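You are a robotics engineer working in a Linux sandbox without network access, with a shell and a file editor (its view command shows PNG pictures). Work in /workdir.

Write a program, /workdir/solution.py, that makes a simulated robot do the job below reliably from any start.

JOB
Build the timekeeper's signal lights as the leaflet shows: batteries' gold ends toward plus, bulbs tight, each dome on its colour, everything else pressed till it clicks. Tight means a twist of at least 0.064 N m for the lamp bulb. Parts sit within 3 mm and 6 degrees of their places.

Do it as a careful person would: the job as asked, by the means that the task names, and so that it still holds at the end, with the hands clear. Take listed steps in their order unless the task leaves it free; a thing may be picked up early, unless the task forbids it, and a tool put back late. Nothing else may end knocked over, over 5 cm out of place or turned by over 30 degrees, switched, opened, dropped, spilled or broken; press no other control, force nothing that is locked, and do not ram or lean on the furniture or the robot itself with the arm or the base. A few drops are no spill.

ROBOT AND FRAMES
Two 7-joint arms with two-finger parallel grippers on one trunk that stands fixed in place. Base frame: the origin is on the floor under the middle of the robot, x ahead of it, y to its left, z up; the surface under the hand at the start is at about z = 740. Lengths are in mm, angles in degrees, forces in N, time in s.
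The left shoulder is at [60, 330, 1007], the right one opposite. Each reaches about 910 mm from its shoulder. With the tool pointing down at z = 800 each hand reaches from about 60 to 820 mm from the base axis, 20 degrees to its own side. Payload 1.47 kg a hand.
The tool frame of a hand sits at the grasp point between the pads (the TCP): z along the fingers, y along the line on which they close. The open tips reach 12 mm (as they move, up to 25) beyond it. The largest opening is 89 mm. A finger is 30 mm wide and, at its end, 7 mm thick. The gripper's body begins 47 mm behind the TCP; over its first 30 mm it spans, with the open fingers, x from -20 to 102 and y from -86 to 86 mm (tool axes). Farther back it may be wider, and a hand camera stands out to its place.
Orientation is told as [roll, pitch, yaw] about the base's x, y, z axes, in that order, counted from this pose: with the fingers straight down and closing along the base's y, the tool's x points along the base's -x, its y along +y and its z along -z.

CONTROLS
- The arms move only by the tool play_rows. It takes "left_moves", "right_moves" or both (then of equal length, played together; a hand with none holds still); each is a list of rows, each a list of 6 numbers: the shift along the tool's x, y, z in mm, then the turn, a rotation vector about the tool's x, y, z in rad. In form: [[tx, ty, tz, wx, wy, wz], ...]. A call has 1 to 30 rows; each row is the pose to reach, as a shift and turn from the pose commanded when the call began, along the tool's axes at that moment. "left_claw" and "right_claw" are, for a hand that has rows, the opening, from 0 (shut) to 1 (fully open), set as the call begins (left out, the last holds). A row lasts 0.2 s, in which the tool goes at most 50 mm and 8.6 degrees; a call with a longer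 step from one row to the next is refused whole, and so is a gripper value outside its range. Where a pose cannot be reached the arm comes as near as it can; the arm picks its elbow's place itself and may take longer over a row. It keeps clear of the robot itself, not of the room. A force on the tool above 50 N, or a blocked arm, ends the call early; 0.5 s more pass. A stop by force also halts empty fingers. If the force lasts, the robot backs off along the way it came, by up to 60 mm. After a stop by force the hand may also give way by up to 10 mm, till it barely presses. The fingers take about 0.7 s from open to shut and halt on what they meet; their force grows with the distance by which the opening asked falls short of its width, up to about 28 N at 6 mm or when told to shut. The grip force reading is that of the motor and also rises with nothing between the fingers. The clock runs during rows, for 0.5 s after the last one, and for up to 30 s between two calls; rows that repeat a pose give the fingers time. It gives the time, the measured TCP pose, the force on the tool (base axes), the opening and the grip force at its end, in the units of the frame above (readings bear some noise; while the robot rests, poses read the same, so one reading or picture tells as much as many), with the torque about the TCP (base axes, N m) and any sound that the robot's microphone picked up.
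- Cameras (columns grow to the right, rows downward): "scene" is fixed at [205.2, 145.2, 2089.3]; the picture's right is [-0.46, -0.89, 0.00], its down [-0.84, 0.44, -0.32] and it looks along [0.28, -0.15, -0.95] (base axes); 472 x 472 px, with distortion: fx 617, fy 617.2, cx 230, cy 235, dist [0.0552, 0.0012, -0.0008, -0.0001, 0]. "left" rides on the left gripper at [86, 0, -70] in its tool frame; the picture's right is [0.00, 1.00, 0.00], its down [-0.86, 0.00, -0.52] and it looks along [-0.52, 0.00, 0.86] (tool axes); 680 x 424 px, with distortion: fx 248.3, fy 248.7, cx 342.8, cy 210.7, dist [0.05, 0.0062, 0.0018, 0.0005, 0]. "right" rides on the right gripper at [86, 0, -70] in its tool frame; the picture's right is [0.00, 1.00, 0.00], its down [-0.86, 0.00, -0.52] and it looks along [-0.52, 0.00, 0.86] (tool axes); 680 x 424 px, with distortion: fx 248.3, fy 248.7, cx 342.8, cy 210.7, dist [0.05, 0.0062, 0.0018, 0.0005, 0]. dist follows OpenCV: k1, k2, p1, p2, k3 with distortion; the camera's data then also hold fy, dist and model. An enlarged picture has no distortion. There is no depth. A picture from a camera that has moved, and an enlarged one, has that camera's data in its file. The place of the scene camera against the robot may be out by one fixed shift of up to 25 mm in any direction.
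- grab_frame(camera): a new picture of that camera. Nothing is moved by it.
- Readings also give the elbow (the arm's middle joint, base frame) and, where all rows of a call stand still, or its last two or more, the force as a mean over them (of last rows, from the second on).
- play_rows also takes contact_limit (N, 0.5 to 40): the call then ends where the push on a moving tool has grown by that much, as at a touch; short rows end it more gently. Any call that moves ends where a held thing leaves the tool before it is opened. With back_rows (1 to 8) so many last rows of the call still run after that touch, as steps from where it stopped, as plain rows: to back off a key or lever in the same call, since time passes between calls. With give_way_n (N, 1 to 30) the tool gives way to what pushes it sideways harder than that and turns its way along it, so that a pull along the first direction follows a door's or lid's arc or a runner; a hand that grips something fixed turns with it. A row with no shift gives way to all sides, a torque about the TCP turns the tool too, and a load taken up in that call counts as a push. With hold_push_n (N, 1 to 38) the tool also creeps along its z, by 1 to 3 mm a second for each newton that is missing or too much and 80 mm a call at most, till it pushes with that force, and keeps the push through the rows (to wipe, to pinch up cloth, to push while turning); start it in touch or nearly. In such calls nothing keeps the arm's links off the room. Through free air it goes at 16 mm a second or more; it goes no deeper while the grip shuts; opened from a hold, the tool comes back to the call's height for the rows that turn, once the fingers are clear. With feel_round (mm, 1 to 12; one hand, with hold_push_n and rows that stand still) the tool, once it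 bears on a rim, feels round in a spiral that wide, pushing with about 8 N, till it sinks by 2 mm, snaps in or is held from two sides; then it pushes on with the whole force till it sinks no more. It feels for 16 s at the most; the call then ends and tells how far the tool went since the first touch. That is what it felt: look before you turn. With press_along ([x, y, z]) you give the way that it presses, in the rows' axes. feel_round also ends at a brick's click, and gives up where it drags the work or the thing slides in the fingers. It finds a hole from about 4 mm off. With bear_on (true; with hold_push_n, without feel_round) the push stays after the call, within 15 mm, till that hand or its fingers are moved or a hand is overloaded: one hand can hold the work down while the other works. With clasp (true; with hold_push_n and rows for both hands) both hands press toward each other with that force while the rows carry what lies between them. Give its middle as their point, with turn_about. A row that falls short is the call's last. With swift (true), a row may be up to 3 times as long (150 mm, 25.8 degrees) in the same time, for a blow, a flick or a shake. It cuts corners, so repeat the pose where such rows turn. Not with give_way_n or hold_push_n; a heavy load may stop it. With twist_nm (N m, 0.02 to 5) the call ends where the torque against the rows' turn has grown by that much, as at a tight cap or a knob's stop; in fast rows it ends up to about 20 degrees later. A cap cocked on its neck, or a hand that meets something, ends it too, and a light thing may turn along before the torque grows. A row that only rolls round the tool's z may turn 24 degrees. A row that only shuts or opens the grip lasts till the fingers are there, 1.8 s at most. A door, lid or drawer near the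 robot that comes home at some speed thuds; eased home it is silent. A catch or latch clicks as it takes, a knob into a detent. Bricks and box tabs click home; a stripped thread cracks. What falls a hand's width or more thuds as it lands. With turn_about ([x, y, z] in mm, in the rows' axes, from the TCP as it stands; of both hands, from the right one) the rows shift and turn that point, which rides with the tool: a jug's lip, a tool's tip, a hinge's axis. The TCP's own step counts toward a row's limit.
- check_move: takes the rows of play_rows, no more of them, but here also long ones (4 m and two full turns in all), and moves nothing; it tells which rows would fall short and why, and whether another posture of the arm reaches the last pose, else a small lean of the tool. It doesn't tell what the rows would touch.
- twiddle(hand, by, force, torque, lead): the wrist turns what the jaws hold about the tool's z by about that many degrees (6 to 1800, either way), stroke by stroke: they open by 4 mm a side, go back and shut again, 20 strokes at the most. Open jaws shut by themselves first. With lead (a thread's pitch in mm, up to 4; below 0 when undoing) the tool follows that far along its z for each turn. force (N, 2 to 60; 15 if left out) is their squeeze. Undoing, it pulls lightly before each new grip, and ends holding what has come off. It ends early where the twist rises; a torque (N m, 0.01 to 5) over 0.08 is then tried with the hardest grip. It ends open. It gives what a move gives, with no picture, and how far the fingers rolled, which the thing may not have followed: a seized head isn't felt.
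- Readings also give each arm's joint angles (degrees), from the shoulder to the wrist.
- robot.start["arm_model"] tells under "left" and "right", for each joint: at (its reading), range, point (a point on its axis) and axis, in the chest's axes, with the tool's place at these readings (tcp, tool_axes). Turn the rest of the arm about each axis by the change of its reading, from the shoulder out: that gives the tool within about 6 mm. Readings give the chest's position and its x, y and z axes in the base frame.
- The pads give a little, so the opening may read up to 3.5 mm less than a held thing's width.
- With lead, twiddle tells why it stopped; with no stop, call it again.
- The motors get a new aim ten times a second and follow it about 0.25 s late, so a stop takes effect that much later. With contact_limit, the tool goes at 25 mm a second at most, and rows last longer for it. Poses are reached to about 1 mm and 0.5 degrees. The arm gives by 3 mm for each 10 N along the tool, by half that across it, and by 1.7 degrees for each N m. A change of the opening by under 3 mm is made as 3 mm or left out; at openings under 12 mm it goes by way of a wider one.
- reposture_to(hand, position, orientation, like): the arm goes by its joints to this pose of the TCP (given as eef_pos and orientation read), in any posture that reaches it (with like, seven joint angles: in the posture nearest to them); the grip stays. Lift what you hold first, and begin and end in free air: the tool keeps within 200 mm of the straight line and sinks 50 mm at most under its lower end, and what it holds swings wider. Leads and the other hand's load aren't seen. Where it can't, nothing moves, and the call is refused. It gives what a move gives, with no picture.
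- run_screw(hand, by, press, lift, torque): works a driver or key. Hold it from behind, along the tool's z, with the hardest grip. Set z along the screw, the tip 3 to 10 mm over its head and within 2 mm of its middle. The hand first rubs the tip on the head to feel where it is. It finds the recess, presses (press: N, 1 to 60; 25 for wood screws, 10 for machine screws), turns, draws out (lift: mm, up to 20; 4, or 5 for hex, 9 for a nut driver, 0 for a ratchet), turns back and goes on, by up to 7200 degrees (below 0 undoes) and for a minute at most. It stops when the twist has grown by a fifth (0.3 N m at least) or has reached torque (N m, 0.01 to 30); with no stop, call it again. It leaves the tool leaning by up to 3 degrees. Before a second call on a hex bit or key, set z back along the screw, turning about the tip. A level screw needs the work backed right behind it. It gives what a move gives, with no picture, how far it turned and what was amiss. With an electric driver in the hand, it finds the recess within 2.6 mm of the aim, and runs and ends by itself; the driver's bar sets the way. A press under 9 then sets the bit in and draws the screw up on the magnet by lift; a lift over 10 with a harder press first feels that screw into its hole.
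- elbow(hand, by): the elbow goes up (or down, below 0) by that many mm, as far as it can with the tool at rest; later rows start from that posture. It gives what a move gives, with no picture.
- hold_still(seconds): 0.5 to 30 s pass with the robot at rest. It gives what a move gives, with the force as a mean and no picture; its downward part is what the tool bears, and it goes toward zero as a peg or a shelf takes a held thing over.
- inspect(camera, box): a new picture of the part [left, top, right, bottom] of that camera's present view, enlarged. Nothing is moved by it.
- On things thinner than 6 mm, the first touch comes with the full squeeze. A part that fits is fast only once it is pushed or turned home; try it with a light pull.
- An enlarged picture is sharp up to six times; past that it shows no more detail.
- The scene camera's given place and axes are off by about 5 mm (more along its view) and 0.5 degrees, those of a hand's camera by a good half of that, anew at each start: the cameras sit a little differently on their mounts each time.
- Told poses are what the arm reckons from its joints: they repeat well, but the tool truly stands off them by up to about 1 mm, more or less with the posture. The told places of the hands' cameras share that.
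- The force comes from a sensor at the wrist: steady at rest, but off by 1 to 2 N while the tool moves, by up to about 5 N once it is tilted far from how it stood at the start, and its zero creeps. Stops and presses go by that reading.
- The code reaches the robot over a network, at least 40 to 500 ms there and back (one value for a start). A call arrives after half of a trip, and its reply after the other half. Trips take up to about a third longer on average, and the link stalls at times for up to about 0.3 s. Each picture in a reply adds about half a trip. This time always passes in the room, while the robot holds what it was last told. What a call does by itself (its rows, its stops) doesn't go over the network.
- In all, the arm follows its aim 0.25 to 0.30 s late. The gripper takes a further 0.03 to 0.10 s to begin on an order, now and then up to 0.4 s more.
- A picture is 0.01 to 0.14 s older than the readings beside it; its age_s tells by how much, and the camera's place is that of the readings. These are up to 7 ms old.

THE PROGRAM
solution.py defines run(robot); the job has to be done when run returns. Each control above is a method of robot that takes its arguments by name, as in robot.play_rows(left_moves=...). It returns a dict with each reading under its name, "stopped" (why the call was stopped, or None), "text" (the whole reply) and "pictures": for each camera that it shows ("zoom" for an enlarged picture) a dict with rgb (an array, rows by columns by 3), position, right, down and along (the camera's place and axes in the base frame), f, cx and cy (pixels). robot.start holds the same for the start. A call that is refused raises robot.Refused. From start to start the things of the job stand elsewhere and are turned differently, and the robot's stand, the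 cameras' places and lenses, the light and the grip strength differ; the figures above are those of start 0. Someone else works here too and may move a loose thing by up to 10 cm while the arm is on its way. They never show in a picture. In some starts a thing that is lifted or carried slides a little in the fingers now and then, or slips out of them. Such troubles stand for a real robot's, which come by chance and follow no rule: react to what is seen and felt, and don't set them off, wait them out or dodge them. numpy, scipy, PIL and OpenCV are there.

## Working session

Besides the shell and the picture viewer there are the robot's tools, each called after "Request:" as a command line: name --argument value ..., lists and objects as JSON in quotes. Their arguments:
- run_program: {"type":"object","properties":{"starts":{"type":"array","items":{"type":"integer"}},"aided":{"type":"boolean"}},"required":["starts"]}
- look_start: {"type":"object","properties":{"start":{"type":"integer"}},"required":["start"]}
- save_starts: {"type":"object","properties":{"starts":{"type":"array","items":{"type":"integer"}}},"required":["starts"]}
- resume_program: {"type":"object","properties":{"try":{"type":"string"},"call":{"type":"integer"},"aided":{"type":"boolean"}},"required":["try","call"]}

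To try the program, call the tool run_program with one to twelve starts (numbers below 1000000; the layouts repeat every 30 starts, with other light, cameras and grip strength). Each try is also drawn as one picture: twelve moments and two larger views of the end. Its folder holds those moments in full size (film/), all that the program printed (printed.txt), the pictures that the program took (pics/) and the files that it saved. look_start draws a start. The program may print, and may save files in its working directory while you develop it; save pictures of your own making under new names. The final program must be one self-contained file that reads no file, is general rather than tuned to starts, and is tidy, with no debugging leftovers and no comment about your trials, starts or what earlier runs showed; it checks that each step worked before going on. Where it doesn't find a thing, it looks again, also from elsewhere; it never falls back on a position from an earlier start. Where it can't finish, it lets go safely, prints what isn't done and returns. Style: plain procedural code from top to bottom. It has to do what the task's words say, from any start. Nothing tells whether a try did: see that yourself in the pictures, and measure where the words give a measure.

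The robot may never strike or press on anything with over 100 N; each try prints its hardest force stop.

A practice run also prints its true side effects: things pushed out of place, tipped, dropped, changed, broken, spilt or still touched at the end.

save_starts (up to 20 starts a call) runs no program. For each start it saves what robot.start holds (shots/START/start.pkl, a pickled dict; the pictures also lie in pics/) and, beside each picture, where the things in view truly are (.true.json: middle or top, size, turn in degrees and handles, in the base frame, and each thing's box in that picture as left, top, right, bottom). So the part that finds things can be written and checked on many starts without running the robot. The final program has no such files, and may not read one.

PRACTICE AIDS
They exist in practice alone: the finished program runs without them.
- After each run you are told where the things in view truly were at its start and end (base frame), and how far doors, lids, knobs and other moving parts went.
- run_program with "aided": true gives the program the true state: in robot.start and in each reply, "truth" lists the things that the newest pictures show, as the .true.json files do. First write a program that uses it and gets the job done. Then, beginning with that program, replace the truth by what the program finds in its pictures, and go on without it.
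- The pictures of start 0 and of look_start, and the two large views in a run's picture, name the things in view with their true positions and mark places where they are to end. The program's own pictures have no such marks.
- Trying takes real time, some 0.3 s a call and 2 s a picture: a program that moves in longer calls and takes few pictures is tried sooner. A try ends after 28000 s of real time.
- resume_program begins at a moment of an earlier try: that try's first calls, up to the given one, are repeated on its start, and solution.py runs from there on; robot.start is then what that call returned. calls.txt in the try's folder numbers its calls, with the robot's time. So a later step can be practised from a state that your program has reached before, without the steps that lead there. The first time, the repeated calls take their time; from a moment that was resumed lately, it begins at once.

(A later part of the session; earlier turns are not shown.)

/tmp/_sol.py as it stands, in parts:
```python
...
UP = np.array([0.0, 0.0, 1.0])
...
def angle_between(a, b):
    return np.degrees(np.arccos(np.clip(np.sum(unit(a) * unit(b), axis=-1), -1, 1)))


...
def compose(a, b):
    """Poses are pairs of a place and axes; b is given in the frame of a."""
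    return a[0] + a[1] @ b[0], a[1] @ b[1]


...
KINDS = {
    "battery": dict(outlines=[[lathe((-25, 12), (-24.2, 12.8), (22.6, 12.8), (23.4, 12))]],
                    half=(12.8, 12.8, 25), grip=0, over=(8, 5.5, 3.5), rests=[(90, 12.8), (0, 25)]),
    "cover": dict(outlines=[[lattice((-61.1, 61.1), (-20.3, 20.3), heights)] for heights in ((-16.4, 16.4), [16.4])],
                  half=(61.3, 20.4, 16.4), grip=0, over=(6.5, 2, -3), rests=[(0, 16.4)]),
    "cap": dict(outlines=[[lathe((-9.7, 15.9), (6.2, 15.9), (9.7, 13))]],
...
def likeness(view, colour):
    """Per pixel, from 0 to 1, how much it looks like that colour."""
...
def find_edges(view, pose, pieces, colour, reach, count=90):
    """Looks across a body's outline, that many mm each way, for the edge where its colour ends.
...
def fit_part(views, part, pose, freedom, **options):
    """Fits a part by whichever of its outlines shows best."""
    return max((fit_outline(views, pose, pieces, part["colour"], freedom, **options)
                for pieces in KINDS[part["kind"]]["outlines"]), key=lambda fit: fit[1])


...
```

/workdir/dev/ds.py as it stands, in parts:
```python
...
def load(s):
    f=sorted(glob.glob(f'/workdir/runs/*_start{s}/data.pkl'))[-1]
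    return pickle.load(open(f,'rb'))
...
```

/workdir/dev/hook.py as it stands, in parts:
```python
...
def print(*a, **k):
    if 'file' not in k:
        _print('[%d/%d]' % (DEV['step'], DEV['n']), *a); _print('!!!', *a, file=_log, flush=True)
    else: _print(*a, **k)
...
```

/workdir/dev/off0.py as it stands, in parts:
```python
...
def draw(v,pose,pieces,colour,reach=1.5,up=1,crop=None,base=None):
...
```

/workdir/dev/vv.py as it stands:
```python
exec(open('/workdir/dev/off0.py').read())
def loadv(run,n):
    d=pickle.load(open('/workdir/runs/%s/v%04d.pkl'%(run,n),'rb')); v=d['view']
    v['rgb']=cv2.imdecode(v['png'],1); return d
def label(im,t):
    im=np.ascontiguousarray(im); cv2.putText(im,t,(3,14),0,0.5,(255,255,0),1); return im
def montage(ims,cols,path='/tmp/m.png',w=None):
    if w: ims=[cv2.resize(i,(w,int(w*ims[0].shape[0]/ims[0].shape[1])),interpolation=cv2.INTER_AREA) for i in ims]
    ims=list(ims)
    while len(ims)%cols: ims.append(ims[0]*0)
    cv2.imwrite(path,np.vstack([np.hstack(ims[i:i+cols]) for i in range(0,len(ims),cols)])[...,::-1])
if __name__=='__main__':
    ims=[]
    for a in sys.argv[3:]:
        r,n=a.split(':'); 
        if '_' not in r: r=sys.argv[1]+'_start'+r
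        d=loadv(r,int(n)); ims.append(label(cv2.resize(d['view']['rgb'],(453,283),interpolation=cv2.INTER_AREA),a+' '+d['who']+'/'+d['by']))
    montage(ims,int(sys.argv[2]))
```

View /tmp/m.png

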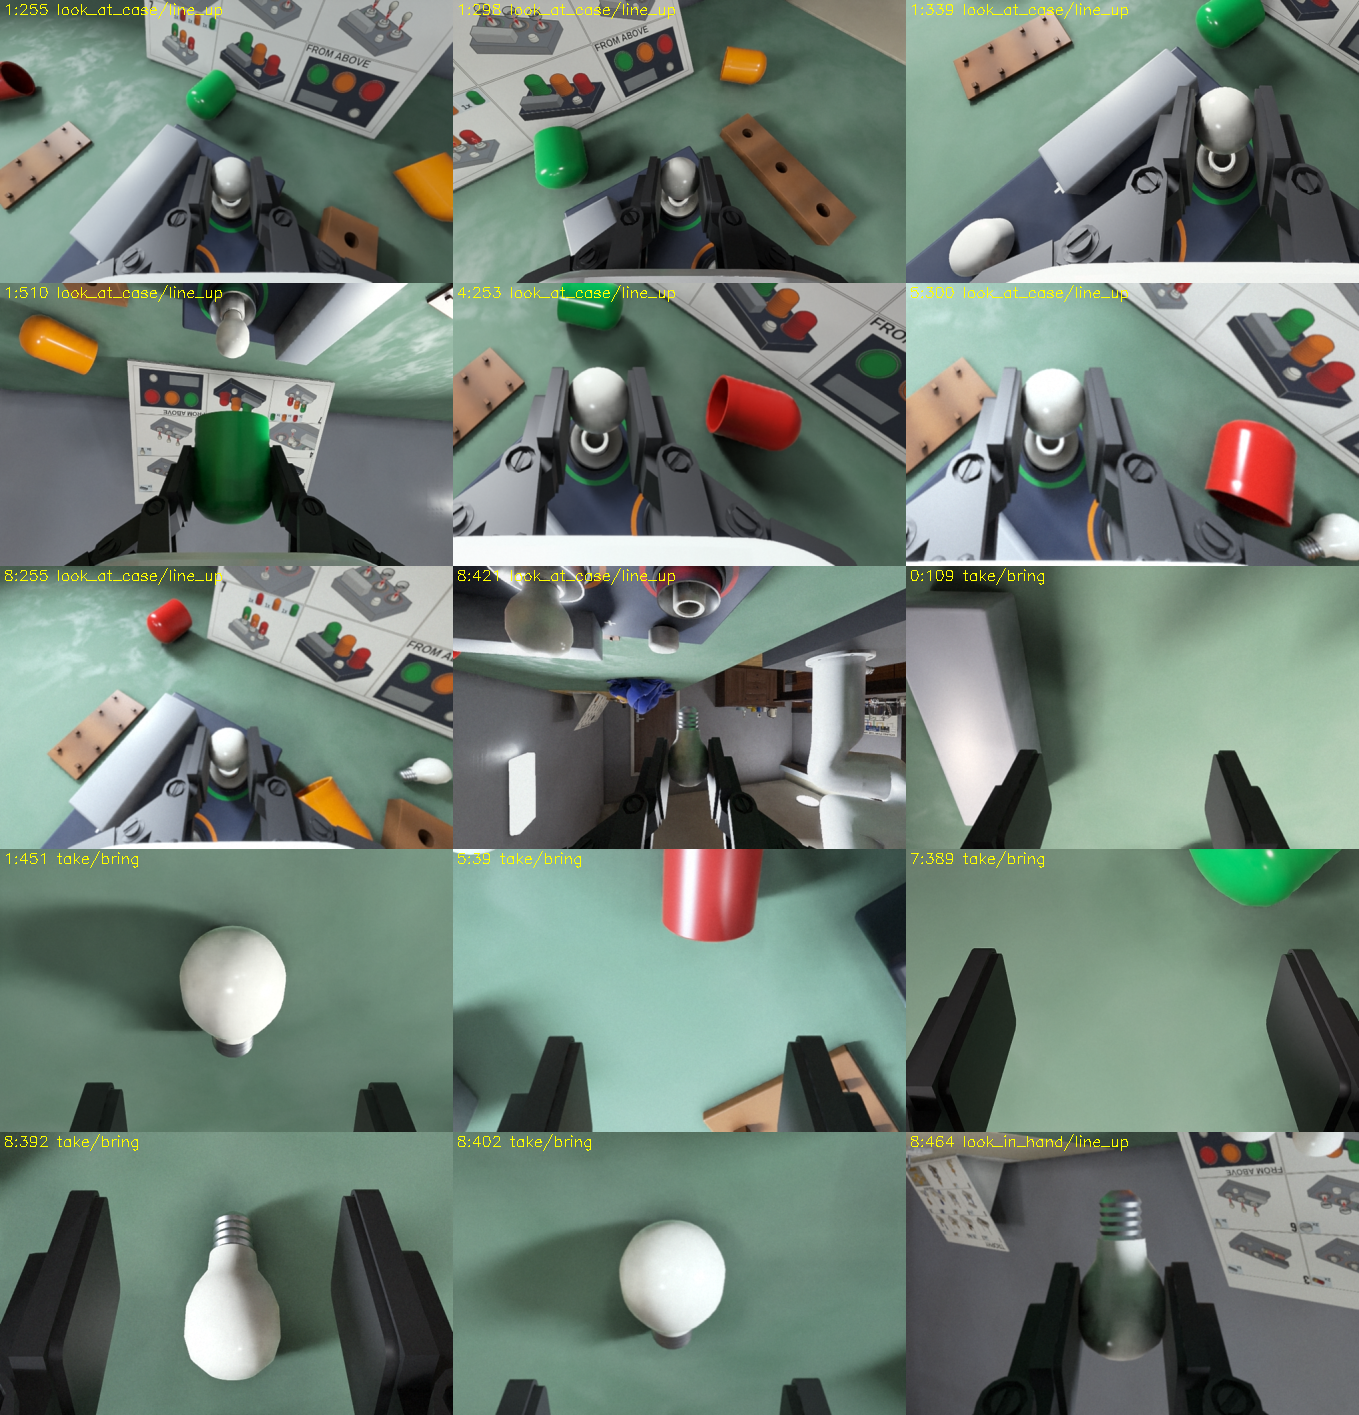

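```bash
cd /workdir; cat > /tmp/t.py <<'EOF'
__name__='x'
exec(open('/workdir/dev/vv.py').read())
ims=[]
for r,n in (('018_start1',451),('018_start8',392),('018_start8',402)):
    d=loadv(r,n); v=d['view']; part=d['part']
    pose,e,s=fit_part([v],part,part['pose'],(1,1,1,.3,.3,1),reaches=(2,1.2))
    pts,nn,ed,w,sc=find_edges(v,pose,KINDS['bulb']['outlines'][0],'grey',1.2)
    print(e,sc,w.mean(), v['rgb'][50,50], [float(v['tones'][k][50,50]) for k in ('redness','blueness')],[float(v['tones'][k][200,340]) for k in ('redness','blueness')])
    ims+= [draw(v,pose,KINDS['bulb']['outlines'][0],'grey'), (np.dstack([likeness(v,'grey')]*3)*255).astype(np.uint8)]
montage(ims,2)
EOF
python3 /tmp/t.py
```

```text
0.2869028007832028 0.1827897510753346 0.98960733 [106 133 116] [-0.2086496353149414, -0.12870454788208008] [0.0006742477416992188, -0.03138017654418945]
0.15817955341651413 0.20348452042694587 0.4976085 [ 85 109  95] [-0.22992420196533203, -0.12892675399780273] [-0.004528045654296875, -0.019486427307128906]
0.15423386402915226 0.18325115322958385 0.3874826 [ 99 130 113] [-0.2466411590576172, -0.1271524429321289] [-0.028584003448486328, -0.00351715087890625]
```

View /tmp/m.png

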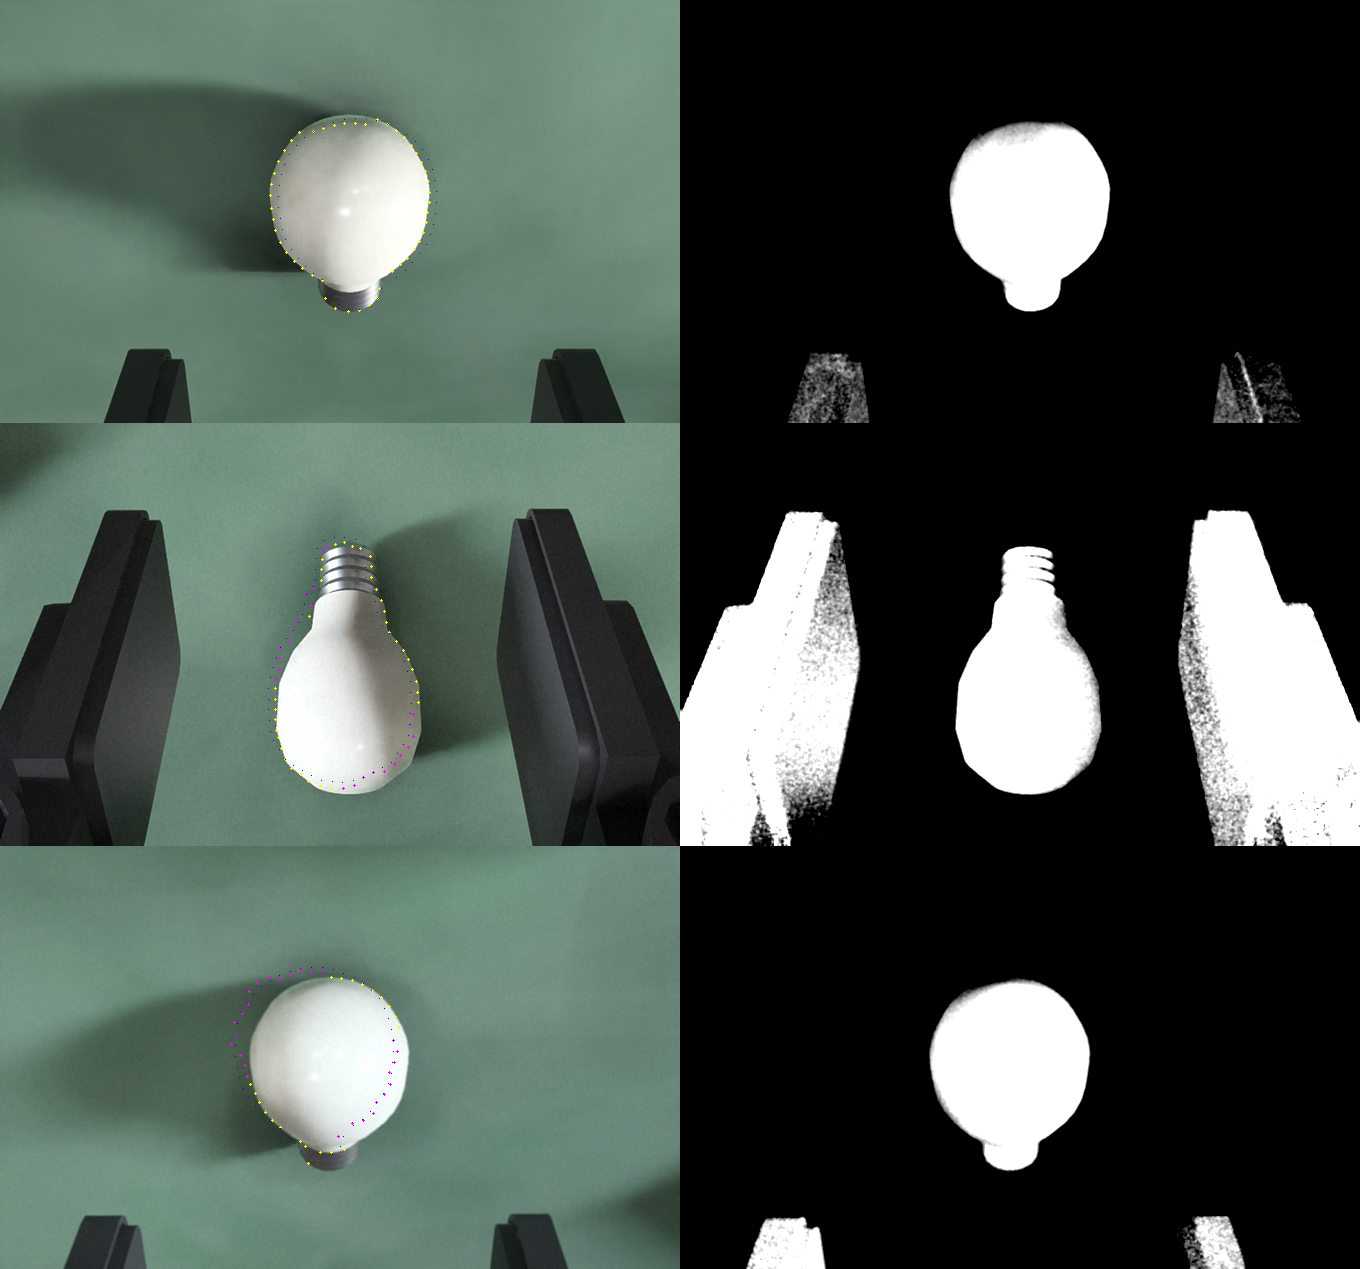

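```bash
cd /workdir; awk '/#32[0-9] /{f=1} f{print} /#361 /{exit}' runs/018_start5/log.txt | cut -c1-210 | tail -42; echo; grep -n "CHART\|PLAN" runs/018_start5/log.txt | sed -n '14,24p' | cut -c1-330
```

```text
  #331 573s bring/take play l [423.8 -90.8 772. ] F[ 0.1 -0.1 -0.2] op 42.0 {'contact_limit': 6}  J37,29,8,114,20,31,96
  #332 575s bring/take play l [423.8 -90.7 772.1] F[ 0.1  0.  -0.1] op 28.1   J37,29,8,114,20,31,96
  #333 577s bring/take play l [423.3 -90.4 821.9] F[ 0.3 -0.1 -0.8] op 28.1   J37,23,7,113,19,37,98
  #334 578s set_in_seat/travel repo l [423.9 -90.6 950.7] F[ 0.2 -0.2 -0.4] op 28.1   J37,12,6,106,16,55,104
  #334+ reposture_to REFUSED it found no way there; nothing moved {'hand': 'left', 'position': [595.4001138006802, 131.26128594823086, 949.9931955732833], 'orientation': [0.024461877437181208, 59.81284068998941
  #335 580s set_in_seat/travel repo l [548.8 -17.5 919.2] F[ 0.4 -0.1 -0.3] op 28.1   J31,12,4,125,18,10,47
  #335+ reposture_to REFUSED it found no way there; nothing moved {'hand': 'left', 'position': [595.4001138006802, 131.26128594823086, 949.9931955732833], 'orientation': [0.024461877437181208, 59.81284068998941
  #336 582s set_in_seat/travel repo l [586.3  50.9 927.2] F[ 0.3 -0.4 -0.3] op 28.1   J34,11,-3,134,14,-12,23
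  #337 584s set_in_seat/travel repo l [595.5 131.5 950.3] F[ 0.4 -0.2 -0.7] op 28.1   J34,11,-6,143,21,-34,-9
  #338 585s set_in_seat/travel repo l [595.5 131.6 906.4] F[ 0.1 -0.1 -0.5] op 28.1   J32,19,-5,143,16,-41,-4
    fit look_in_hand bulb d[-0.2  1.3 -0.1] rot 0.2 edge 0.57 seen 1.00 est-true [-0.4 -0.2 -1.1] tilt 1
    fit look_in_hand bulb d[-4.6  0.9  7.1] rot 2.3 edge 0.51 seen 1.00 est-true [ 3.7 -0.8 -8.5] tilt 1
    fit look_in_hand bulb d[-8.1  1.   3.8] rot 4.4 edge 0.57 seen 1.00 est-true [-0.8  0.2 -9.8] tilt 1
    fit look_in_hand bulb d[-2.2  1.   8.9] rot 4.6 edge 0.57 seen 1.00 est-true [ 6.3 -1.4 -7.3] tilt 1
    case ok=True d[-0.5 -1.1] dyaw -0.17 [-1.3 -0.6]
  #341 588s set_in_seat/line_up play l [595.4 131.5 861.6] F[ 0.2 -0.1 -0.3] op 28.1   J30,27,-4,141,14,-48,0
    fit look_in_hand bulb d[0.1 0.  0.3] rot 0.0 edge 0.52 seen 1.00 est-true [-0.2 -0.4 -1. ] tilt 1
    fit look_in_hand bulb d[-0.7  0.   2.6] rot 3.2 edge 0.59 seen 1.00 est-true [ 1.3 -0.8 -2.8] tilt 1
    fit look_in_hand bulb d[-2.9 -0.   2.3] rot 13.0 edge 0.61 seen 1.00 est-true [ 0.  -0.4 -4.5] tilt 1
    fit look_in_hand bulb d[3.3 0.1 2.5] rot 3.0 edge 0.63 seen 1.00 est-true [ 3.2 -1.3  0.7] tilt 1
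    case ok=True d[ 0.4 -0.3] dyaw 0.01 [-0.9 -0.9]
  #344 589s line_up/travel repo l [595.4 131.8 899.9] F[ 0.2 -0.1 -0.5] op 28.1   J31,20,-4,142,16,-42,-3
  #345 591s line_up/travel repo l [598.5 130.8 909.8] F[ 0.3  0.1 -0.3] op 28.1   J60,12,-36,137,12,-9,1
  #346 593s set_in_seat/line_up play l [598.4 130.6 864.8] F[ 0.  -0.1 -0.3] op 28.1   J45,18,-22,137,8,-16,5
  #347 597s bring/set_in_seat play l [599.6 130.5 846.9] F[0.6 0.  0. ] op 28.1 {'contact_limit': 5} ['stopped in row 15 (left hand): the force on the tool changed by as much as was asked; the commanded pose no
    height over 14.2
  #348 602s bring/set_in_seat play l [593.9 129.3 839.1] F[1.  0.2 1.1] op 28.1 {'hold_push_n': 12, 'feel_round': 4} ['the left tool went since the first touch: [-5.5, -1.3, -7.7]', 'stopped in row 5 (left hand
    height over 6.5
  #349 604s set_in_seat/let_go play l [593.9 129.2 839.2] F[ 0.1  0.1 -0.4] op 42.3   J42,22,-19,138,7,-22,7
  #350 606s set_in_seat/let_go play l [593.6 128.7 884.4] F[ 0.4 -0.1 -0.5] op 42.3   J51,15,-26,138,12,-14,2
  #351 608s screw_tight/set_opening play l [593.7 129.  884.1] F[ 0.4  0.1 -0.2] op 60.3   J50,15,-26,138,12,-15,2
  #352 609s screw_tight/travel repo l [593.7 128.6 950.3] F[-0.1 -0.2 -0.4] op 60.3   J88,9,-65,137,10,-3,3
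  #353 612s screw_tight/travel repo l [611.4 125.6 950.1] F[-0.2 -0.4 -0.5] op 60.3   J20,23,0,88,0,68,5
  #354 613s screw_tight/travel repo l [610.9 126.4 882.4] F[ 0.   0.2 -0.5] op 60.3   J20,27,0,94,0,58,5
    case ok=True d[-0.3  0.7] dyaw -0.06 [-1.2 -0.2]
    fit shows_in_seat bulb d[-1.8  1.4  0.5] rot 0.6 edge 0.17 seen 1.00 est-true [-176.9   -7.8   50.5] tilt 121
  #357 615s go_to_view/travel repo l [560.3 156.3 914.6] F[ 0.  -0.2 -0.5] op 60.3   J14,3,3,128,7,29,-17
    case ok=True d[-0.1  0.1] dyaw -0.00 [-1.3 -0.2]
    fit shows_in_seat bulb d[-3.6  3.9  0.2] rot 0.5 edge 0.45 seen 1.00 est-true [-178.8   -5.2   50.2] tilt 121
!!! Setback: the bulb did not show in its seat
  #360 616s <module>/recover play l [560.2 156.3 924.8] F[ 0.1 -0.1 -0.5] op 60.3   J14,2,3,127,7,31,-17
  #361 619s park/travel repo l [ 229.6  619.8 1030.2] F[ 0.2 -0.3 -0.3] op 60.3   J-60,-28,0,132,0,75,0

350:  PLAN bulb [ 400.6 -335.9  751.7] cost 52 right to_seat True lean 16/60 [611.7 126.5 809. ]
386:  CHART [('dom', [721.0, 5.0], np.float64(0.98)), ('bul', [402.0, 32.0], np.float64(0.88)), ('bul', [418.0, -104.0], np.float64(0.88)), ('bul', [723.0, -69.0], np.float64(0.84)), ('dom', [728.0, -171.0], np.float64(0.9)), ('dom', [383.0, 194.0], np.float64(0.78))]
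389:  PLAN bulb [ 417.5 -105.2  751.6] cost 52 left to_seat True lean 16/60 [611.1 127.6 809. ]
446:  CHART [('bul', [402.0, 32.0], np.float64(0.8)), ('dom', [721.0, 5.0], np.float64(0.91)), ('dom', [383.0, 194.0], np.float64(0.81)), ('bul', [723.0, -69.0], np.float64(0.87)), ('dom', [728.0, -171.0], np.float64(0.86)), ('bul', [538.0, -66.0], np.float64(0.41))]
465:  CHART [('bul', [402.0, 31.0], np.float64(0.79)), ('dom', [721.0, 5.0], np.float64(0.9)), ('dom', [383.0, 194.0], np.float64(0.8)), ('bul', [723.0, -69.0], np.float64(0.87)), ('dom', [728.0, -171.0], np.float64(0.89))]
468:  PLAN bulb [402.7  30.6 751.5] cost 53 left to_seat True lean 16/60 [611.3 127.5 809. ]
522:  PLAN bulb [723.2 -69.9 751.6] cost 123 right to_seat False lean 1/1 [ 650.  -290.   751.6]
549:  PLAN bulb [ 651.  -288.   751.6] cost 51 left to_seat True lean 61/15 [613.1  45.5 809. ]
621:  CHART [('dom', [720.0, 6.0], np.float64(0.98)), ('dom', [727.0, -171.0], np.float64(0.89)), ('dom', [383.0, 194.0], np.float64(0.78))]
634:  CHART [('dom', [721.0, 5.0], np.float64(0.9)), ('dom', [383.0, 194.0], np.float64(0.81)), ('dom', [728.0, -171.0], np.float64(0.87)), ('bul', [537.0, -67.0], np.float64(0.34))]
649:  CHART [('dom', [721.0, 5.0], np.float64(0.91)), ('dom', [383.0, 194.0], np.float64(0.81)), ('dom', [728.0, -171.0], np.float64(0.91)), ('bul', [538.0, -65.0], np.float64(0.35))]
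```

```bash
cd /workdir; awk '/STEP 9/{f=1} f{print} /#363 /{exit}' runs/018_start4/log.txt | cut -c1-210; grep "case ok\|STEP" runs/018_start0/log.txt | cut -c1-100 | paste - - - | cut -c1-200
```

```text
STEP 9 bulb grey call 354 real 935
  #355 682s go_to_view/travel repo l [605.9  17.6 899.9] F[ 0.  -0.4 -0.2] op 42.3   J19,35,14,79,-8,66,-10
  #356 685s go_to_view/travel repo l [504.9 -67.1 899.5] F[-0.1 -0.1 -0.1] op 42.3   J31,34,4,80,15,73,-119
  #357 686s go_to_view/travel repo l [504.9 -67.5 858.2] F[-0.3  0.6  0.2] op 42.3   J31,36,5,83,15,68,-120
  #358 687s go_to_view/travel play l [504.7 -67.1 857.8] F[-0.1  0.2 -0.2] op 42.3   J31,36,5,83,15,68,-120
    fit locate bulb d[0. 0. 0.] rot 0.1 edge 0.95 seen 1.00 est-true [-0.   1.  -0.4] tilt 76
  PLAN bulb [457.  -96.  751.6] cost inf left to_seat True lean 119/165 [603.  -63.4 809. ]
!!! Setback: no grip takes the bulb to its seat
  #360 693s <module>/recover play l [504.5 -67.2 899.3] F[-0.4  0.3  0.1] op 42.3   J31,34,5,81,15,73,-119
  #361 694s go_to_view/travel repo l [485.9 -45.  857.6] F[-0.3  0.   0. ] op 42.3   J32,24,3,105,23,50,-99
    fit locate bulb d[-0.  0.  0.] rot 0.0 edge 0.97 seen 1.00 est-true [-0.2  0.5 -0.4] tilt 76
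  PLAN bulb [456.8 -96.5 751.6] cost inf left to_seat True lean 119/165 [603.  -63.4 809. ]
!!! Setback: no grip takes the bulb to its seat
  #363 701s <module>/recover play l [486.2 -45.3 900.1] F[-0.3  0.  -0.1] op 42.3   J32,21,3,102,21,56,-97
STEP 0 battery red and gold call 32 real 88	    case ok=True d[ 1.1 -2.1] dyaw 0.08 [-0.1 -2. ]	    case ok=True d[0.8 0.3] dyaw 0.06 [ 0.7 -1.7]
    case ok=True d[-0.3 -0.2] dyaw -0.08 [ 0.4 -1.9]	STEP 1 battery red and gold call 66 real 165	    case ok=True d[-1.6  2.9] dyaw -0.12 [-1.2  1. ]
    case ok=True d[ 0.2 -0.1] dyaw -0.10 [-1.   0.9]	    case ok=True d[-0.4  0.3] dyaw -0.10 [-1.5  1.2]	STEP 2 cover white call 99 real 232
    case ok=True d[ 0.5 -1. ] dyaw 0.08 [-1.   0.2]	    case ok=True d[-0.5 -0.3] dyaw 0.00 [-1.5 -0.1]	    case ok=True d[0.7 0.3] dyaw 0.10 [-0.8  0.2]
STEP 3 cap white call 142 real 329	    case ok=True d[0.3 0.4] dyaw -0.09 [-0.5  0.6]	    case ok=True d[-0.4 -0.2] dyaw 0.03 [-0.9  0.3]
    case ok=True d[-0.2 -0.1] dyaw -0.02 [-1.1  0.2]	STEP 4 reflector metal call 174 real 409	    case ok=True d[-1.  -0.3] dyaw 0.08 [-2.1 -0.1]
    case ok=True d[-0.2  0.6] dyaw 0.05 [-2.3  0.6]	    case ok=True d[-0.1 -0.5] dyaw 0.03 [-2.3  0.1]	STEP 5 reflector metal call 199 real 463
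    case ok=True d[0.1 0.4] dyaw -0.04 [-2.2  0.5]	    case ok=True d[-0.3  0.2] dyaw -0.02 [-2.5  0.6]	    case ok=True d[ 0.3 -0.6] dyaw 0.00 [-2.2  0.1]
STEP 6 reflector metal call 222 real 510	    case ok=True d[0.6 1.5] dyaw -0.21 [-1.5  1.5]	    case ok=True d[ 0.4 -0.1] dyaw -0.07 [-1.2  1.4]
    case ok=True d[ 0. -0.] dyaw 0.02 [-1.2  1.4]	STEP 7 bulb grey call 245 real 560	    case ok=True d[-0.2 -1.7] dyaw 0.37 [-1.4 -0.3]
    case ok=True d[0.1 0.2] dyaw 0.12 [-1.3 -0.1]	    case ok=True d[0.3 0.1] dyaw -0.08 [-1.   0.1]	STEP 8 bulb grey call 286 real 740
    case ok=True d[-0.4 -0.1] dyaw -0.01 [-1.4 -0. ]	    case ok=True d[-0.2 -0.1] dyaw 0.02 [-1.7 -0.2]	    case ok=True d[0.6 0.7] dyaw -0.04 [-1.   0.6]
STEP 9 bulb grey call 322 real 891	    case ok=True d[ 1.  -2.6] dyaw 0.04 [-0. -2.]	    case ok=True d[0.1 0.8] dyaw -0.07 [ 0.1 -1.3]
    case ok=True d[-5.2  1.4] dyaw -0.95 [-2.1  0.1]	STEP 10 dome green call 364 real 1095	    case ok=True d[3.3 0.1] dyaw -0.02 [1.2 0.2]
    case ok=True d[-0.6 -0.4] dyaw 0.05 [ 0.6 -0.2]	    case ok=True d[-1.5  0.4] dyaw -0.35 [-0.9  0.3]	STEP 11 dome amber call 420 real 1205
    case ok=True d[-0.6 -0.6] dyaw -0.14 [-1.6 -0.3]	    case ok=True d[0.1 0.1] dyaw 0.05 [-1.5 -0.3]	    case ok=True d[-0.1  1.1] dyaw 0.08 [-1.6  0.8]
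STEP 12 dome red call 454 real 1268	    case ok=True d[ 0.5 -0.8] dyaw -0.08 [-1.1 -0. ]	    case ok=True d[-0.2  0. ] dyaw -0.06 [-1.3 -0. ]
    case ok=True d[-0.3 -0.1] dyaw 0.20 [-1.6 -0.1]		
```

```bash
cd /workdir; cat > dev/t_hand.py <<'EOF'
__name__='x'
exec(open('/workdir/dev/vv.py').read())
def hand_views(pats):
    out=[]
    for pat in pats:
        for f in sorted(glob.glob('/workdir/runs/%s/v*.pkl'%pat)):
            d=pickle.load(open(f,'rb'))
            if d['who']=='look_in_hand': out.append((f.split('/')[-2],d['n']))
    return out
def truth_of(d):
    v=d['view']; part,pose=d['held'][v['hand']]; p=compose(v['tool'],pose)
    c=[t for t in d['truth'] if t['name'].split()[-1]==part['kind']]
    return min(c,key=lambda t:np.linalg.norm(p[0]-t['centre'])) if c else None
if len(sys.argv)>1:
  last=None
  for r,n in hand_views(sys.argv[1:]):
    d=loadv(r,n); v=d['view']; part,pose=d['held'][v['hand']]; t=truth_of(d)
    if last and last[0]==r and n-last[1]<=5: last=(r,n); continue
    last=(r,n)
    if t is None: continue
    p=compose(v['tool'],pose); e=np.array(t['centre'])-p[0]
    tl=angle_between(p[1][:,2],UP); tl=abs(90-tl) if part['kind']=='battery' else tl
    if np.linalg.norm(e)>2.5 or abs(tl-t['tilt'])>2.5: print(r,n,part['kind'],'world',e.round(1),'tool',(e@v['tool'][1]).round(1),'tilt %.0f/%d'%(tl,t['tilt']),'lean %.0f'%angle_between(v['tool'][1][:,2],-UP))
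EOF
python3 dev/t_hand.py '018_*'; for s in 5 6 8; do grep -B4 -A1 "slipped\|held thing left" runs/018_start$s/log.txt | cut -c1-200; done
```

```text
018_start1 79 battery world [-0.7  0.  -1.1] tool [-0.7 -0.   1.2] tilt 0/4 lean 0
018_start2 249 bulb world [ 1.  -0.1 -2.4] tool [ 1.6 -0.1  2.1] tilt 0/0 lean 15
018_start4 113 cover world [-0.4 -0.  -4. ] tool [0.1 0.4 4. ] tilt 0/0 lean 0
018_start4 332 bulb world [0.3 0.1 1.1] tool [ 0.9  0.3 -0.7] tilt 0/3 lean 45
018_start5 101 battery world [-0.3 -0.4 -0.2] tool [0.3 0.4 0.2] tilt 0/13 lean 0
018_start5 299 bulb world [-0.3  0.9  1.2] tool [ 1.3 -0.8 -0.2] tilt 0/4 lean 60
018_start5 413 bulb world [-0.6 -0.4  0.4] tool [ 0.1  0.6 -0.6] tilt 0/3 lean 60
018_start6 167 cap world [-0.7  1.6 -0.2] tool [-1.7 -0.1  0.2] tilt 0/180 lean 0
018_start6 177 cap world [ 0.4  0.1 -2.6] tool [ 0.6 -0.4  2.5] tilt 0/179 lean 11
018_start6 205 cap world [1.4 0.7 0.2] tool [ 0.8 -1.4 -0.2] tilt 0/180 lean 0
018_start6 215 cap world [ 0.7  0.3 -3.1] tool [ 1.  -0.7  2.9] tilt 0/170 lean 10
018_start6 244 cap world [1.5 0.1 0.9] tool [ 1.5 -0.2 -0.9] tilt 0/180 lean 0
018_start6 253 cap world [ 1.9  2.  -2.9] tool [ 2.3 -2.1  2.6] tilt 0/170 lean 10
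018_start6 281 cap world [1.  1.8 0.2] tool [ 1.7 -1.1 -0.2] tilt 0/179 lean 0
018_start6 291 cap world [ 1.   1.5 -3.6] tool [ 2.2 -0.8  3.3] tilt 0/170 lean 10
018_start6 319 cap world [0.7 1.  0.4] tool [ 1.2  0.1 -0.4] tilt 0/180 lean 0
018_start6 328 cap world [ 1.3  4.4 -1.3] tool [ 4.4 -1.3  1.2] tilt 0/179 lean 1
018_start6 356 cap world [0.8 0.6 0.1] tool [ 0.7  0.8 -0.1] tilt 0/180 lean 0
018_start6 365 cap world [ 0.6  4.7 -1.2] tool [4.8 0.4 1.1] tilt 0/179 lean 1
018_start6 393 cap world [ 1.1  1.5 -0. ] tool [-1.7  0.9  0. ] tilt 0/180 lean 0
018_start6 402 cap world [-1.1  0.2 -3. ] tool [1.4 0.7 2.8] tilt 0/180 lean 10
018_start6 432 cap world [-0.7  1.2  1.4] tool [ 1.4 -0.1 -1.4] tilt 0/180 lean 0
018_start6 441 cap world [-2.7  2.4 -1.2] tool [ 3.4 -1.2  1.1] tilt 0/179 lean 1
018_start8 49 battery world [-2.3  0.9 -0.4] tool [-2.3 -0.9  0.4] tilt 0/0 lean 0
018_start8 297 bulb world [-0.5  0.6 -2.7] tool [0.3 0.6 2.7] tilt 0/4 lean 15
    fit take cover d[ 0.2  0.1 -0.3] rot 0.0 edge 0.99 seen 1.00 est-true [-0.5  0.7 -0. ] tilt 0
  #126 220s bring/take play l [686.4 381.3 813.7] F[-0.1 -0.1 -0.4] op 55.1   J-3,40,-1,85,0,54,75
  #127 223s bring/take play l [686.3 381.6 773.2] F[ 0.  -0.1 -0.3] op 55.1 {'contact_limit': 6}  J-4,43,0,86,0,49,76
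  #128 225s bring/take play l [686.4 381.5 773.4] F[ 0.  -0.1 -0.3] op 40.9   J-4,43,0,86,0,49,76
  #129 227s bring/take play l [686.2 381.3 823.9] F[-0.2 -0.4 -0.6] op 23.5  ['stopped in row 6 (left hand): the held thing left the tool; the commanded pose is now the measured one'] J-4,39,0,85,0,55
  #130 228s set_in_seat/travel repo l [686.5 381.3 858.9] F[-0.3  0.3 -0.6] op 0.0   J-4,36,0,83,0,59,76
  #131 232s set_in_seat/travel repo l [534.2  92.7 898.8] F[ 0.1  0.  -0.5] op 0.0   J25,15,0,109,0,55,-61
!!! Setback: the cover has slipped out
  #132 233s <module>/recover play l [534.5  93.  908.9] F[ 0.2 -0.2 -0.5] op 0.0   J25,14,0,108,0,56,-61
  #133 227s bring/take play l [458.1 440.2 769.3] F[-0.7 -0.4  0.3] op 46.4 {'contact_limit': 6}  J-8,11,-6,140,3,27,61
  #134 229s bring/take play l [458.1 440.2 769.4] F[-0.3 -0.5  0.3] op 32.0   J-8,11,-6,140,3,27,61
  #135 231s bring/take play l [458.3 439.9 819.1] F[-0.3  0.   0.2] op 32.0   J-7,3,-7,139,1,36,62
  #136 232s set_in_seat/travel repo l [458.4 439.4 860.4] F[-0.5 -0.1  0.1] op 32.0   J-7,-1,-7,137,0,43,63
  #137 233s set_in_seat/travel repo l [502.6 375.3 867.2] F[-0.2 -3.6  0.1] op 0.0  ['heard: thud', 'stopped (left hand): the held thing left the tool; the commanded pose is now the measured one'] J-2
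!!!   [137] travel ['heard: thud', 'stopped (left hand): the held thing left the tool; the commanded pose is now the measured one']
!!! Setback: the arm stopped on its way: stopped (left hand): the held thing left the tool; the commanded pose is now the measured one
  #138 235s <module>/recover play l [501.  381.  900.1] F[-0.6 -0.2  0.2] op 0.0   J-3,0,-3,128,0,51,38
    fit take dome d[ 0.1 -0.2  0.1] rot 0.1 edge 0.91 seen 1.00 est-true [ 0.2 -2.  -0.1] tilt 90
  #590 1121s bring/take play l [786.4 366.4 811.2] F[-0.6  1.   0.8] op 67.9   J-12,52,6,102,-15,-34,2
  #591 1124s bring/take play l [786.4 367.1 771.9] F[-0.2  1.2  0.6] op 67.9 {'contact_limit': 6}  J-11,58,5,99,-14,-37,1
  #592 1126s bring/take play l [786.3 367.1 771.9] F[-0.3  1.2  0.4] op 54.0   J-11,58,5,99,-14,-37,1
  #593 1127s bring/take play l [785.6 366.7 820.7] F[-0.6  1.1  0.7] op 0.0  ['stopped in row 6 (left hand): the held thing left the tool; the commanded pose is now the measured one'] J-12,50,6,103,-1
  #594 1129s set_in_seat/travel repo l [722.5 363.1 999.9] F[-0.3  0.7  0.6] op 0.0   J-21,18,12,121,-31,-20,19
  #595 1131s set_in_seat/travel repo l [646.1 200.  962. ] F[-0.7  0.8  0.4] op 0.0   J9,9,5,117,-32,27,-24
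  #596 1132s set_in_seat/travel repo l [477.1 133.7 999.4] F[-0.8  0.8  0. ] op 0.0   J20,0,18,114,-31,74,-68
  #597 1134s set_in_seat/travel repo l [477.4 134.2 935.3] F[-0.6  0.4  0.3] op 0.0   J37,3,1,120,-33,65,-62
!!! Setback: the dome has slipped out
  #598 1135s <module>/recover play l [477.3 134.2 945.4] F[-1.   0.7  0.3] op 0.0   J37,3,1,120,-32,66,-63
```

```bash
cd /workdir; awk '/STEP 9/{f=1} f{print} /STEP 10/{exit}' runs/018_start0/log.txt | cut -c1-215 | sed -n '18,50p'; grep -h "twist\|twid" runs/018_start*/log.txt | sed 's/.*fingers rolled/rolled/' | cut -c1-50 | paste - - | sort | uniq -c | cut -c1-100
```

```text
  #337 660s set_in_seat/travel repo l [ 389.4 -319.3  900.1] F[-0.2  0.1 -0.4] op 27.5   J84,42,-15,103,37,-25,-12
  #337+ reposture_to REFUSED it found no way there; nothing moved {'hand': 'left', 'position': [616.1760964643413, -122.97325449544735, 912.8822050631676], 'orientation': [-0.17858689814876624, -15.083823645388684, 
  #338 662s set_in_seat/travel repo l [ 504.2 -297.9  874.2] F[ 0.3 -0.5 -0.3] op 27.5   J58,45,-5,80,22,19,55
  #339 664s set_in_seat/travel repo l [ 616.3 -123.2  913.3] F[ 0.  -0.1 -0.7] op 27.5   J33,48,4,57,10,65,121
    fit look_in_hand bulb d[-0.5  1.   0.1] rot 0.3 edge 0.72 seen 1.00 est-true [ 1.1 -0.5  0.5] tilt 0
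    fit look_in_hand bulb d[-1.4  1.   1. ] rot 2.6 edge 0.75 seen 1.00 est-true [ 1.1 -1.7 -0.2] tilt 0
    fit look_in_hand bulb d[-1.2  1.   0.8] rot 21.8 edge 0.77 seen 1.00 est-true [ 1.1 -1.4 -0. ] tilt 0
    fit look_in_hand bulb d[-1.9  1.   1.4] rot 16.0 edge 0.76 seen 1.00 est-true [ 1.1 -2.2 -0.4] tilt 0
    case ok=True d[ 1.  -2.6] dyaw 0.04 [-0. -2.]
  #342 666s set_in_seat/line_up play l [ 616.4 -125.   867.8] F[-0.1 -0.7 -0.4] op 27.5   J33,50,4,61,10,59,120
    fit look_in_hand bulb d[-0.8 -0.2 -0.3] rot 0.5 edge 0.75 seen 1.00 est-true [ 1.  -1.   1.4] tilt 0
    fit look_in_hand bulb d[-1.4 -0.2  0.4] rot 3.5 edge 0.73 seen 1.00 est-true [ 1.  -1.7  1. ] tilt 0
    fit look_in_hand bulb d[-1.2 -0.2  0.2] rot 22.5 edge 0.72 seen 1.00 est-true [ 1.  -1.5  1.1] tilt 0
    fit look_in_hand bulb d[ 0.8 -0.  -0.8] rot 6.3 edge 0.70 seen 1.00 est-true [1.2 0.7 1.6] tilt 0
    case ok=True d[0.1 0.8] dyaw -0.07 [ 0.1 -1.3]
  #345 668s set_in_seat/line_up play l [ 616.7 -123.4  866.9] F[-0.4 -0.4 -0.6] op 27.5   J32,50,4,62,11,59,119
  #346 672s bring/set_in_seat play l [ 616.7 -123.   846. ] F[ 0.  -0.1 -0.7] op 27.5 {'contact_limit': 5} ['stopped in row 17 (left hand): the force on the tool changed by as much as was asked; the commanded pose n
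    height over 10.8
  #347 689s bring/set_in_seat play l [ 613.4 -122.7  840.8] F[12.3 -4.8  3.7] op 27.2 {'hold_push_n': 12, 'feel_round': 4} ['the left tool went since the first touch: [-3.4, 0.2, -0.8]'] J32,49,4,67,13,53,118
    height over 5.9
  #348 691s set_in_seat/let_go play l [ 605.1 -122.1  834.1] F[ 2.  -0.7  0.2] op 42.8   J33,49,4,68,12,53,118
  #349 693s set_in_seat/let_go play l [ 605.6 -122.8  878.8] F[-0.4 -0.7 -0.6] op 42.5   J33,47,4,65,12,59,119
  #350 695s screw_tight/set_opening play r [ 229.8 -619.8 1030. ] F[ 0.  -0.1  0. ] op 59.8   J-60,-27,0,132,0,75,0
  #351 696s park/travel repo l [ 599.  -117.6  898.6] F[-0.5 -0.3 -0.9] op 42.5   J33,44,4,67,12,60,120
  #352 698s park/travel repo l [ 588.5  414.9 1015.9] F[-0.2  0.1 -0.5] op 42.5   J-11,7,0,100,6,67,59
  #353 701s park/travel repo l [ 230.5  619.7 1030.3] F[ 0.6 -0.7 -0.1] op 42.5   J-60,-27,0,132,0,75,0
  #354 704s screw_tight/travel repo r [ 617.7 -137.5  883.5] F[-0.1 -0.3 -0.1] op 59.8   J18,27,0,94,0,58,79
  #355 706s screw_tight/travel play r [ 616.9 -136.6  883. ] F[-0.1 -0.4  0. ] op 59.8   J18,27,0,94,0,58,79
    case ok=True d[-5.2  1.4] dyaw -0.95 [-2.1  0.1]
    fit shows_in_seat bulb d[-1.   1.   2.4] rot 0.6 edge 0.71 seen 1.00 est-true [-2.5  1.3 -0.6] tilt 0
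  #358 708s <module>/screw_tight play r [ 610.4 -135.5  863.2] F[-0.2 -0.2  0.2] op 40.1   J19,27,0,97,0,55,79
  #359 710s <module>/screw_tight play r [ 610.4 -135.8  832.1] F[ 0.2 -0.4 -0.1] op 40.1 {'contact_limit': 6}  J19,30,0,98,0,51,79
  #360 767s <module>/screw_tight twid r [ 610.6 -135.8  827.7] F[-0.3 -0.1 -0.2] op 41.1  ['fingers rolled: 702.0', 'strokes: 7', 'stopped: the twist at the wrist rose to the torque asked for'] J18,30,1,98,-1,50,23
      1     twist 0.07	rolled: 1.0', 'strokes: 2', 'stopped: the twist at
      1     twist 0.07	rolled: 2.0', 'strokes: 2', 'stopped: the twist at
      1     twist 0.08	
      1     twist 0.08	rolled: 1.0', 'strokes: 2', 'stopped: the twist at
      1     twist 0.08	rolled: 702.0', 'strokes: 7', 'stopped: the twist 
      1     twist 0.09	rolled: 680.0', 'strokes: 6', 'stopped: the twist 
      1     twist 0.10	rolled: 681.0', 'strokes: 6', 'stopped: the twist 
      1     twist 0.10	rolled: 703.0', 'strokes: 6', 'stopped: the twist 
      1     twist 0.11	rolled: 660.0', 'strokes: 6', 'stopped: the twist 
      1     twist 0.11	rolled: 669.0', 'strokes: 6', 'stopped: the twist 
      1     twist 0.11	rolled: 679.0', 'strokes: 6', 'stopped: the twist 
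      1     twist 0.11	rolled: 699.0', 'strokes: 6', 'stopped: the twist 
      1   #266 602s screw_tight/resisting_twist play l [60	  #267 604s screw_tight/resisting_twist p
      1   #276 497s screw_tight/resisting_twist play r [63	  #277 499s screw_tight/resisting_twist p
      1   #279 512s screw_tight/resisting_twist play r [63	  #280 514s screw_tight/resisting_twist p
      1   #280 509s screw_tight/resisting_twist play r [61	  #281 511s screw_tight/resisting_twist p
      1   #281 515s screw_tight/resisting_twist play r [63	    twist 0.12
      1   #283 524s screw_tight/resisting_twist play r [61	  #284 526s screw_tight/resisting_twist p
      1   #285 527s screw_tight/resisting_twist play r [61	    twist 0.08
      1   #303 719s screw_tight/resisting_twist play l [60	  #304 721s screw_tight/resisting_twist p
      1   #305 723s screw_tight/resisting_twist play l [60	    twist 0.12
      1   #310 556s screw_tight/resisting_twist play l [60	  #311 558s screw_tight/resisting_twist p
      1   #312 559s screw_tight/resisting_twist play l [60	    twist 0.07
      1   #315 574s screw_tight/resisting_twist play l [60	  #316 576s screw_tight/resisting_twist p
      1   #316 618s screw_tight/resisting_twist play r [63	  #317 619s screw_tight/resisting_twist p
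      1   #318 580s screw_tight/resisting_twist play l [64	  #319 582s screw_tight/resisting_twist p
      1   #320 628s screw_tight/resisting_twist play r [61	  #321 630s screw_tight/resisting_twist p
      1   #351 676s screw_tight/resisting_twist play l [60	  #352 677s screw_tight/resisting_twist p
      1   #353 679s screw_tight/resisting_twist play l [60	    twist 0.09
      1   #359 693s screw_tight/resisting_twist play r [56	  #360 694s screw_tight/resisting_twist p
      1   #361 696s screw_tight/resisting_twist play r [56	    twist 0.10
      1   #361 769s screw_tight/resisting_twist play r [ 6	  #362 770s screw_tight/resisting_twist p
      1   #363 772s screw_tight/resisting_twist play r [ 6	    twist 0.10
      1   #365 890s screw_tight/resisting_twist play l [60	  #366 892s screw_tight/resisting_twist p
      1   #373 752s screw_tight/resisting_twist play r [63	  #374 753s screw_tight/resisting_twist p
      1   #375 755s screw_tight/resisting_twist play r [63	    twist 0.12
      1   #401 738s screw_tight/resisting_twist play r [67	  #402 740s screw_tight/resisting_twist p
      1   #433 790s screw_tight/resisting_twist play l [61	  #434 792s screw_tight/resisting_twist p
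      1   #437 845s screw_tight/resisting_twist play r [59	  #438 846s screw_tight/resisting_twist p
      1   #439 848s screw_tight/resisting_twist play r [59	    twist 0.12
      1   #486 979s screw_tight/resisting_twist play l [50	  #487 981s screw_tight/resisting_twist p
      1   #489 994s screw_tight/resisting_twist play l [50	  #490 995s screw_tight/resisting_twist p
      1   #491 997s screw_tight/resisting_twist play l [50	    twist 0.09
      1   #503 959s screw_tight/resisting_twist play l [61	  #504 960s screw_tight/resisting_twist p
      1   #504 982s screw_tight/resisting_twist play r [48	  #505 984s screw_tight/resisting_twist p
      1   #505 962s screw_tight/resisting_twist play l [61	    twist 0.09
      1 rolled: 1.0', 'strokes: 2', 'stopped: the twist at	  #314 573s screw_tight/resisting_twist p
      1 rolled: 659.0', 'strokes: 6', 'stopped: the twist 	  #279 507s screw_tight/resisting_twist p
      1 rolled: 660.0', 'strokes: 6', 'stopped: the twist 	  #503 980s screw_tight/resisting_twist p
      1 rolled: 669.0', 'strokes: 6', 'stopped: the twist 	  #319 627s screw_tight/resisting_twist p
      1 rolled: 669.0', 'strokes: 6', 'stopped: the twist 	  #364 888s screw_tight/resisting_twist p
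      1 rolled: 678.0', 'strokes: 6', 'stopped: the twist 	  #265 601s screw_tight/resisting_twist p
      1 rolled: 687.0', 'strokes: 6', 'stopped: the twist 	  #275 496s screw_tight/resisting_twist p
      1 rolled: 689.0', 'strokes: 6', 'stopped: the twist 	  #315 616s screw_tight/resisting_twist p
      1 rolled: 694.0', 'strokes: 7', 'stopped: the twist 	  #485 978s screw_tight/resisting_twist p
      1 rolled: 698.0', 'strokes: 6', 'stopped: the twist 	  #317 579s screw_tight/resisting_twist p
      1 rolled: 700.0', 'strokes: 6', 'stopped: the twist 	  #400 736s screw_tight/resisting_twist p
      1 rolled: 700.0', 'strokes: 6', 'stopped: the twist 	  #432 789s screw_tight/resisting_twist p
```

```bash
cd /workdir; cat > /tmp/t.py <<'EOF'
import sys; sys.argv=sys.argv[:1]
exec(open('/workdir/dev/t_hand.py').read())
ims=[]
for r,n in (('018_start5',339),('018_start5',342),('018_start0',343),('018_start2',249),('018_start4',332),('018_start8',297),('018_start5',101),('018_start4',113),('018_start7',0)):
    if n==0: n=[m for q,m in hand_views([r])][-1]
    d=loadv(r,n); v=d['view']; part,pose=d['held'][v['hand']]
    v["unhidden"] = cv2.erode(np.ones(v["rgb"].shape[:2], np.float32), np.ones((7, 7)), borderValue=0)
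    pose,e,s=fit_part([v],part,compose(v['tool'],pose),(1.5, 1, 1.5, 0.7, 1.5, 0.7), reaches=(3, 2, 1.2, 1.2), axes=v['tool'][1])
    ims.append(label(draw(v,pose,KINDS[part['kind']]['outlines'][0],part['colour'],1.2)[:,90:590],'%s %d %.2f'%(r,n,e)))
montage(ims,3)
EOF
python3 /tmp/t.py
```

```text
(no output)
```

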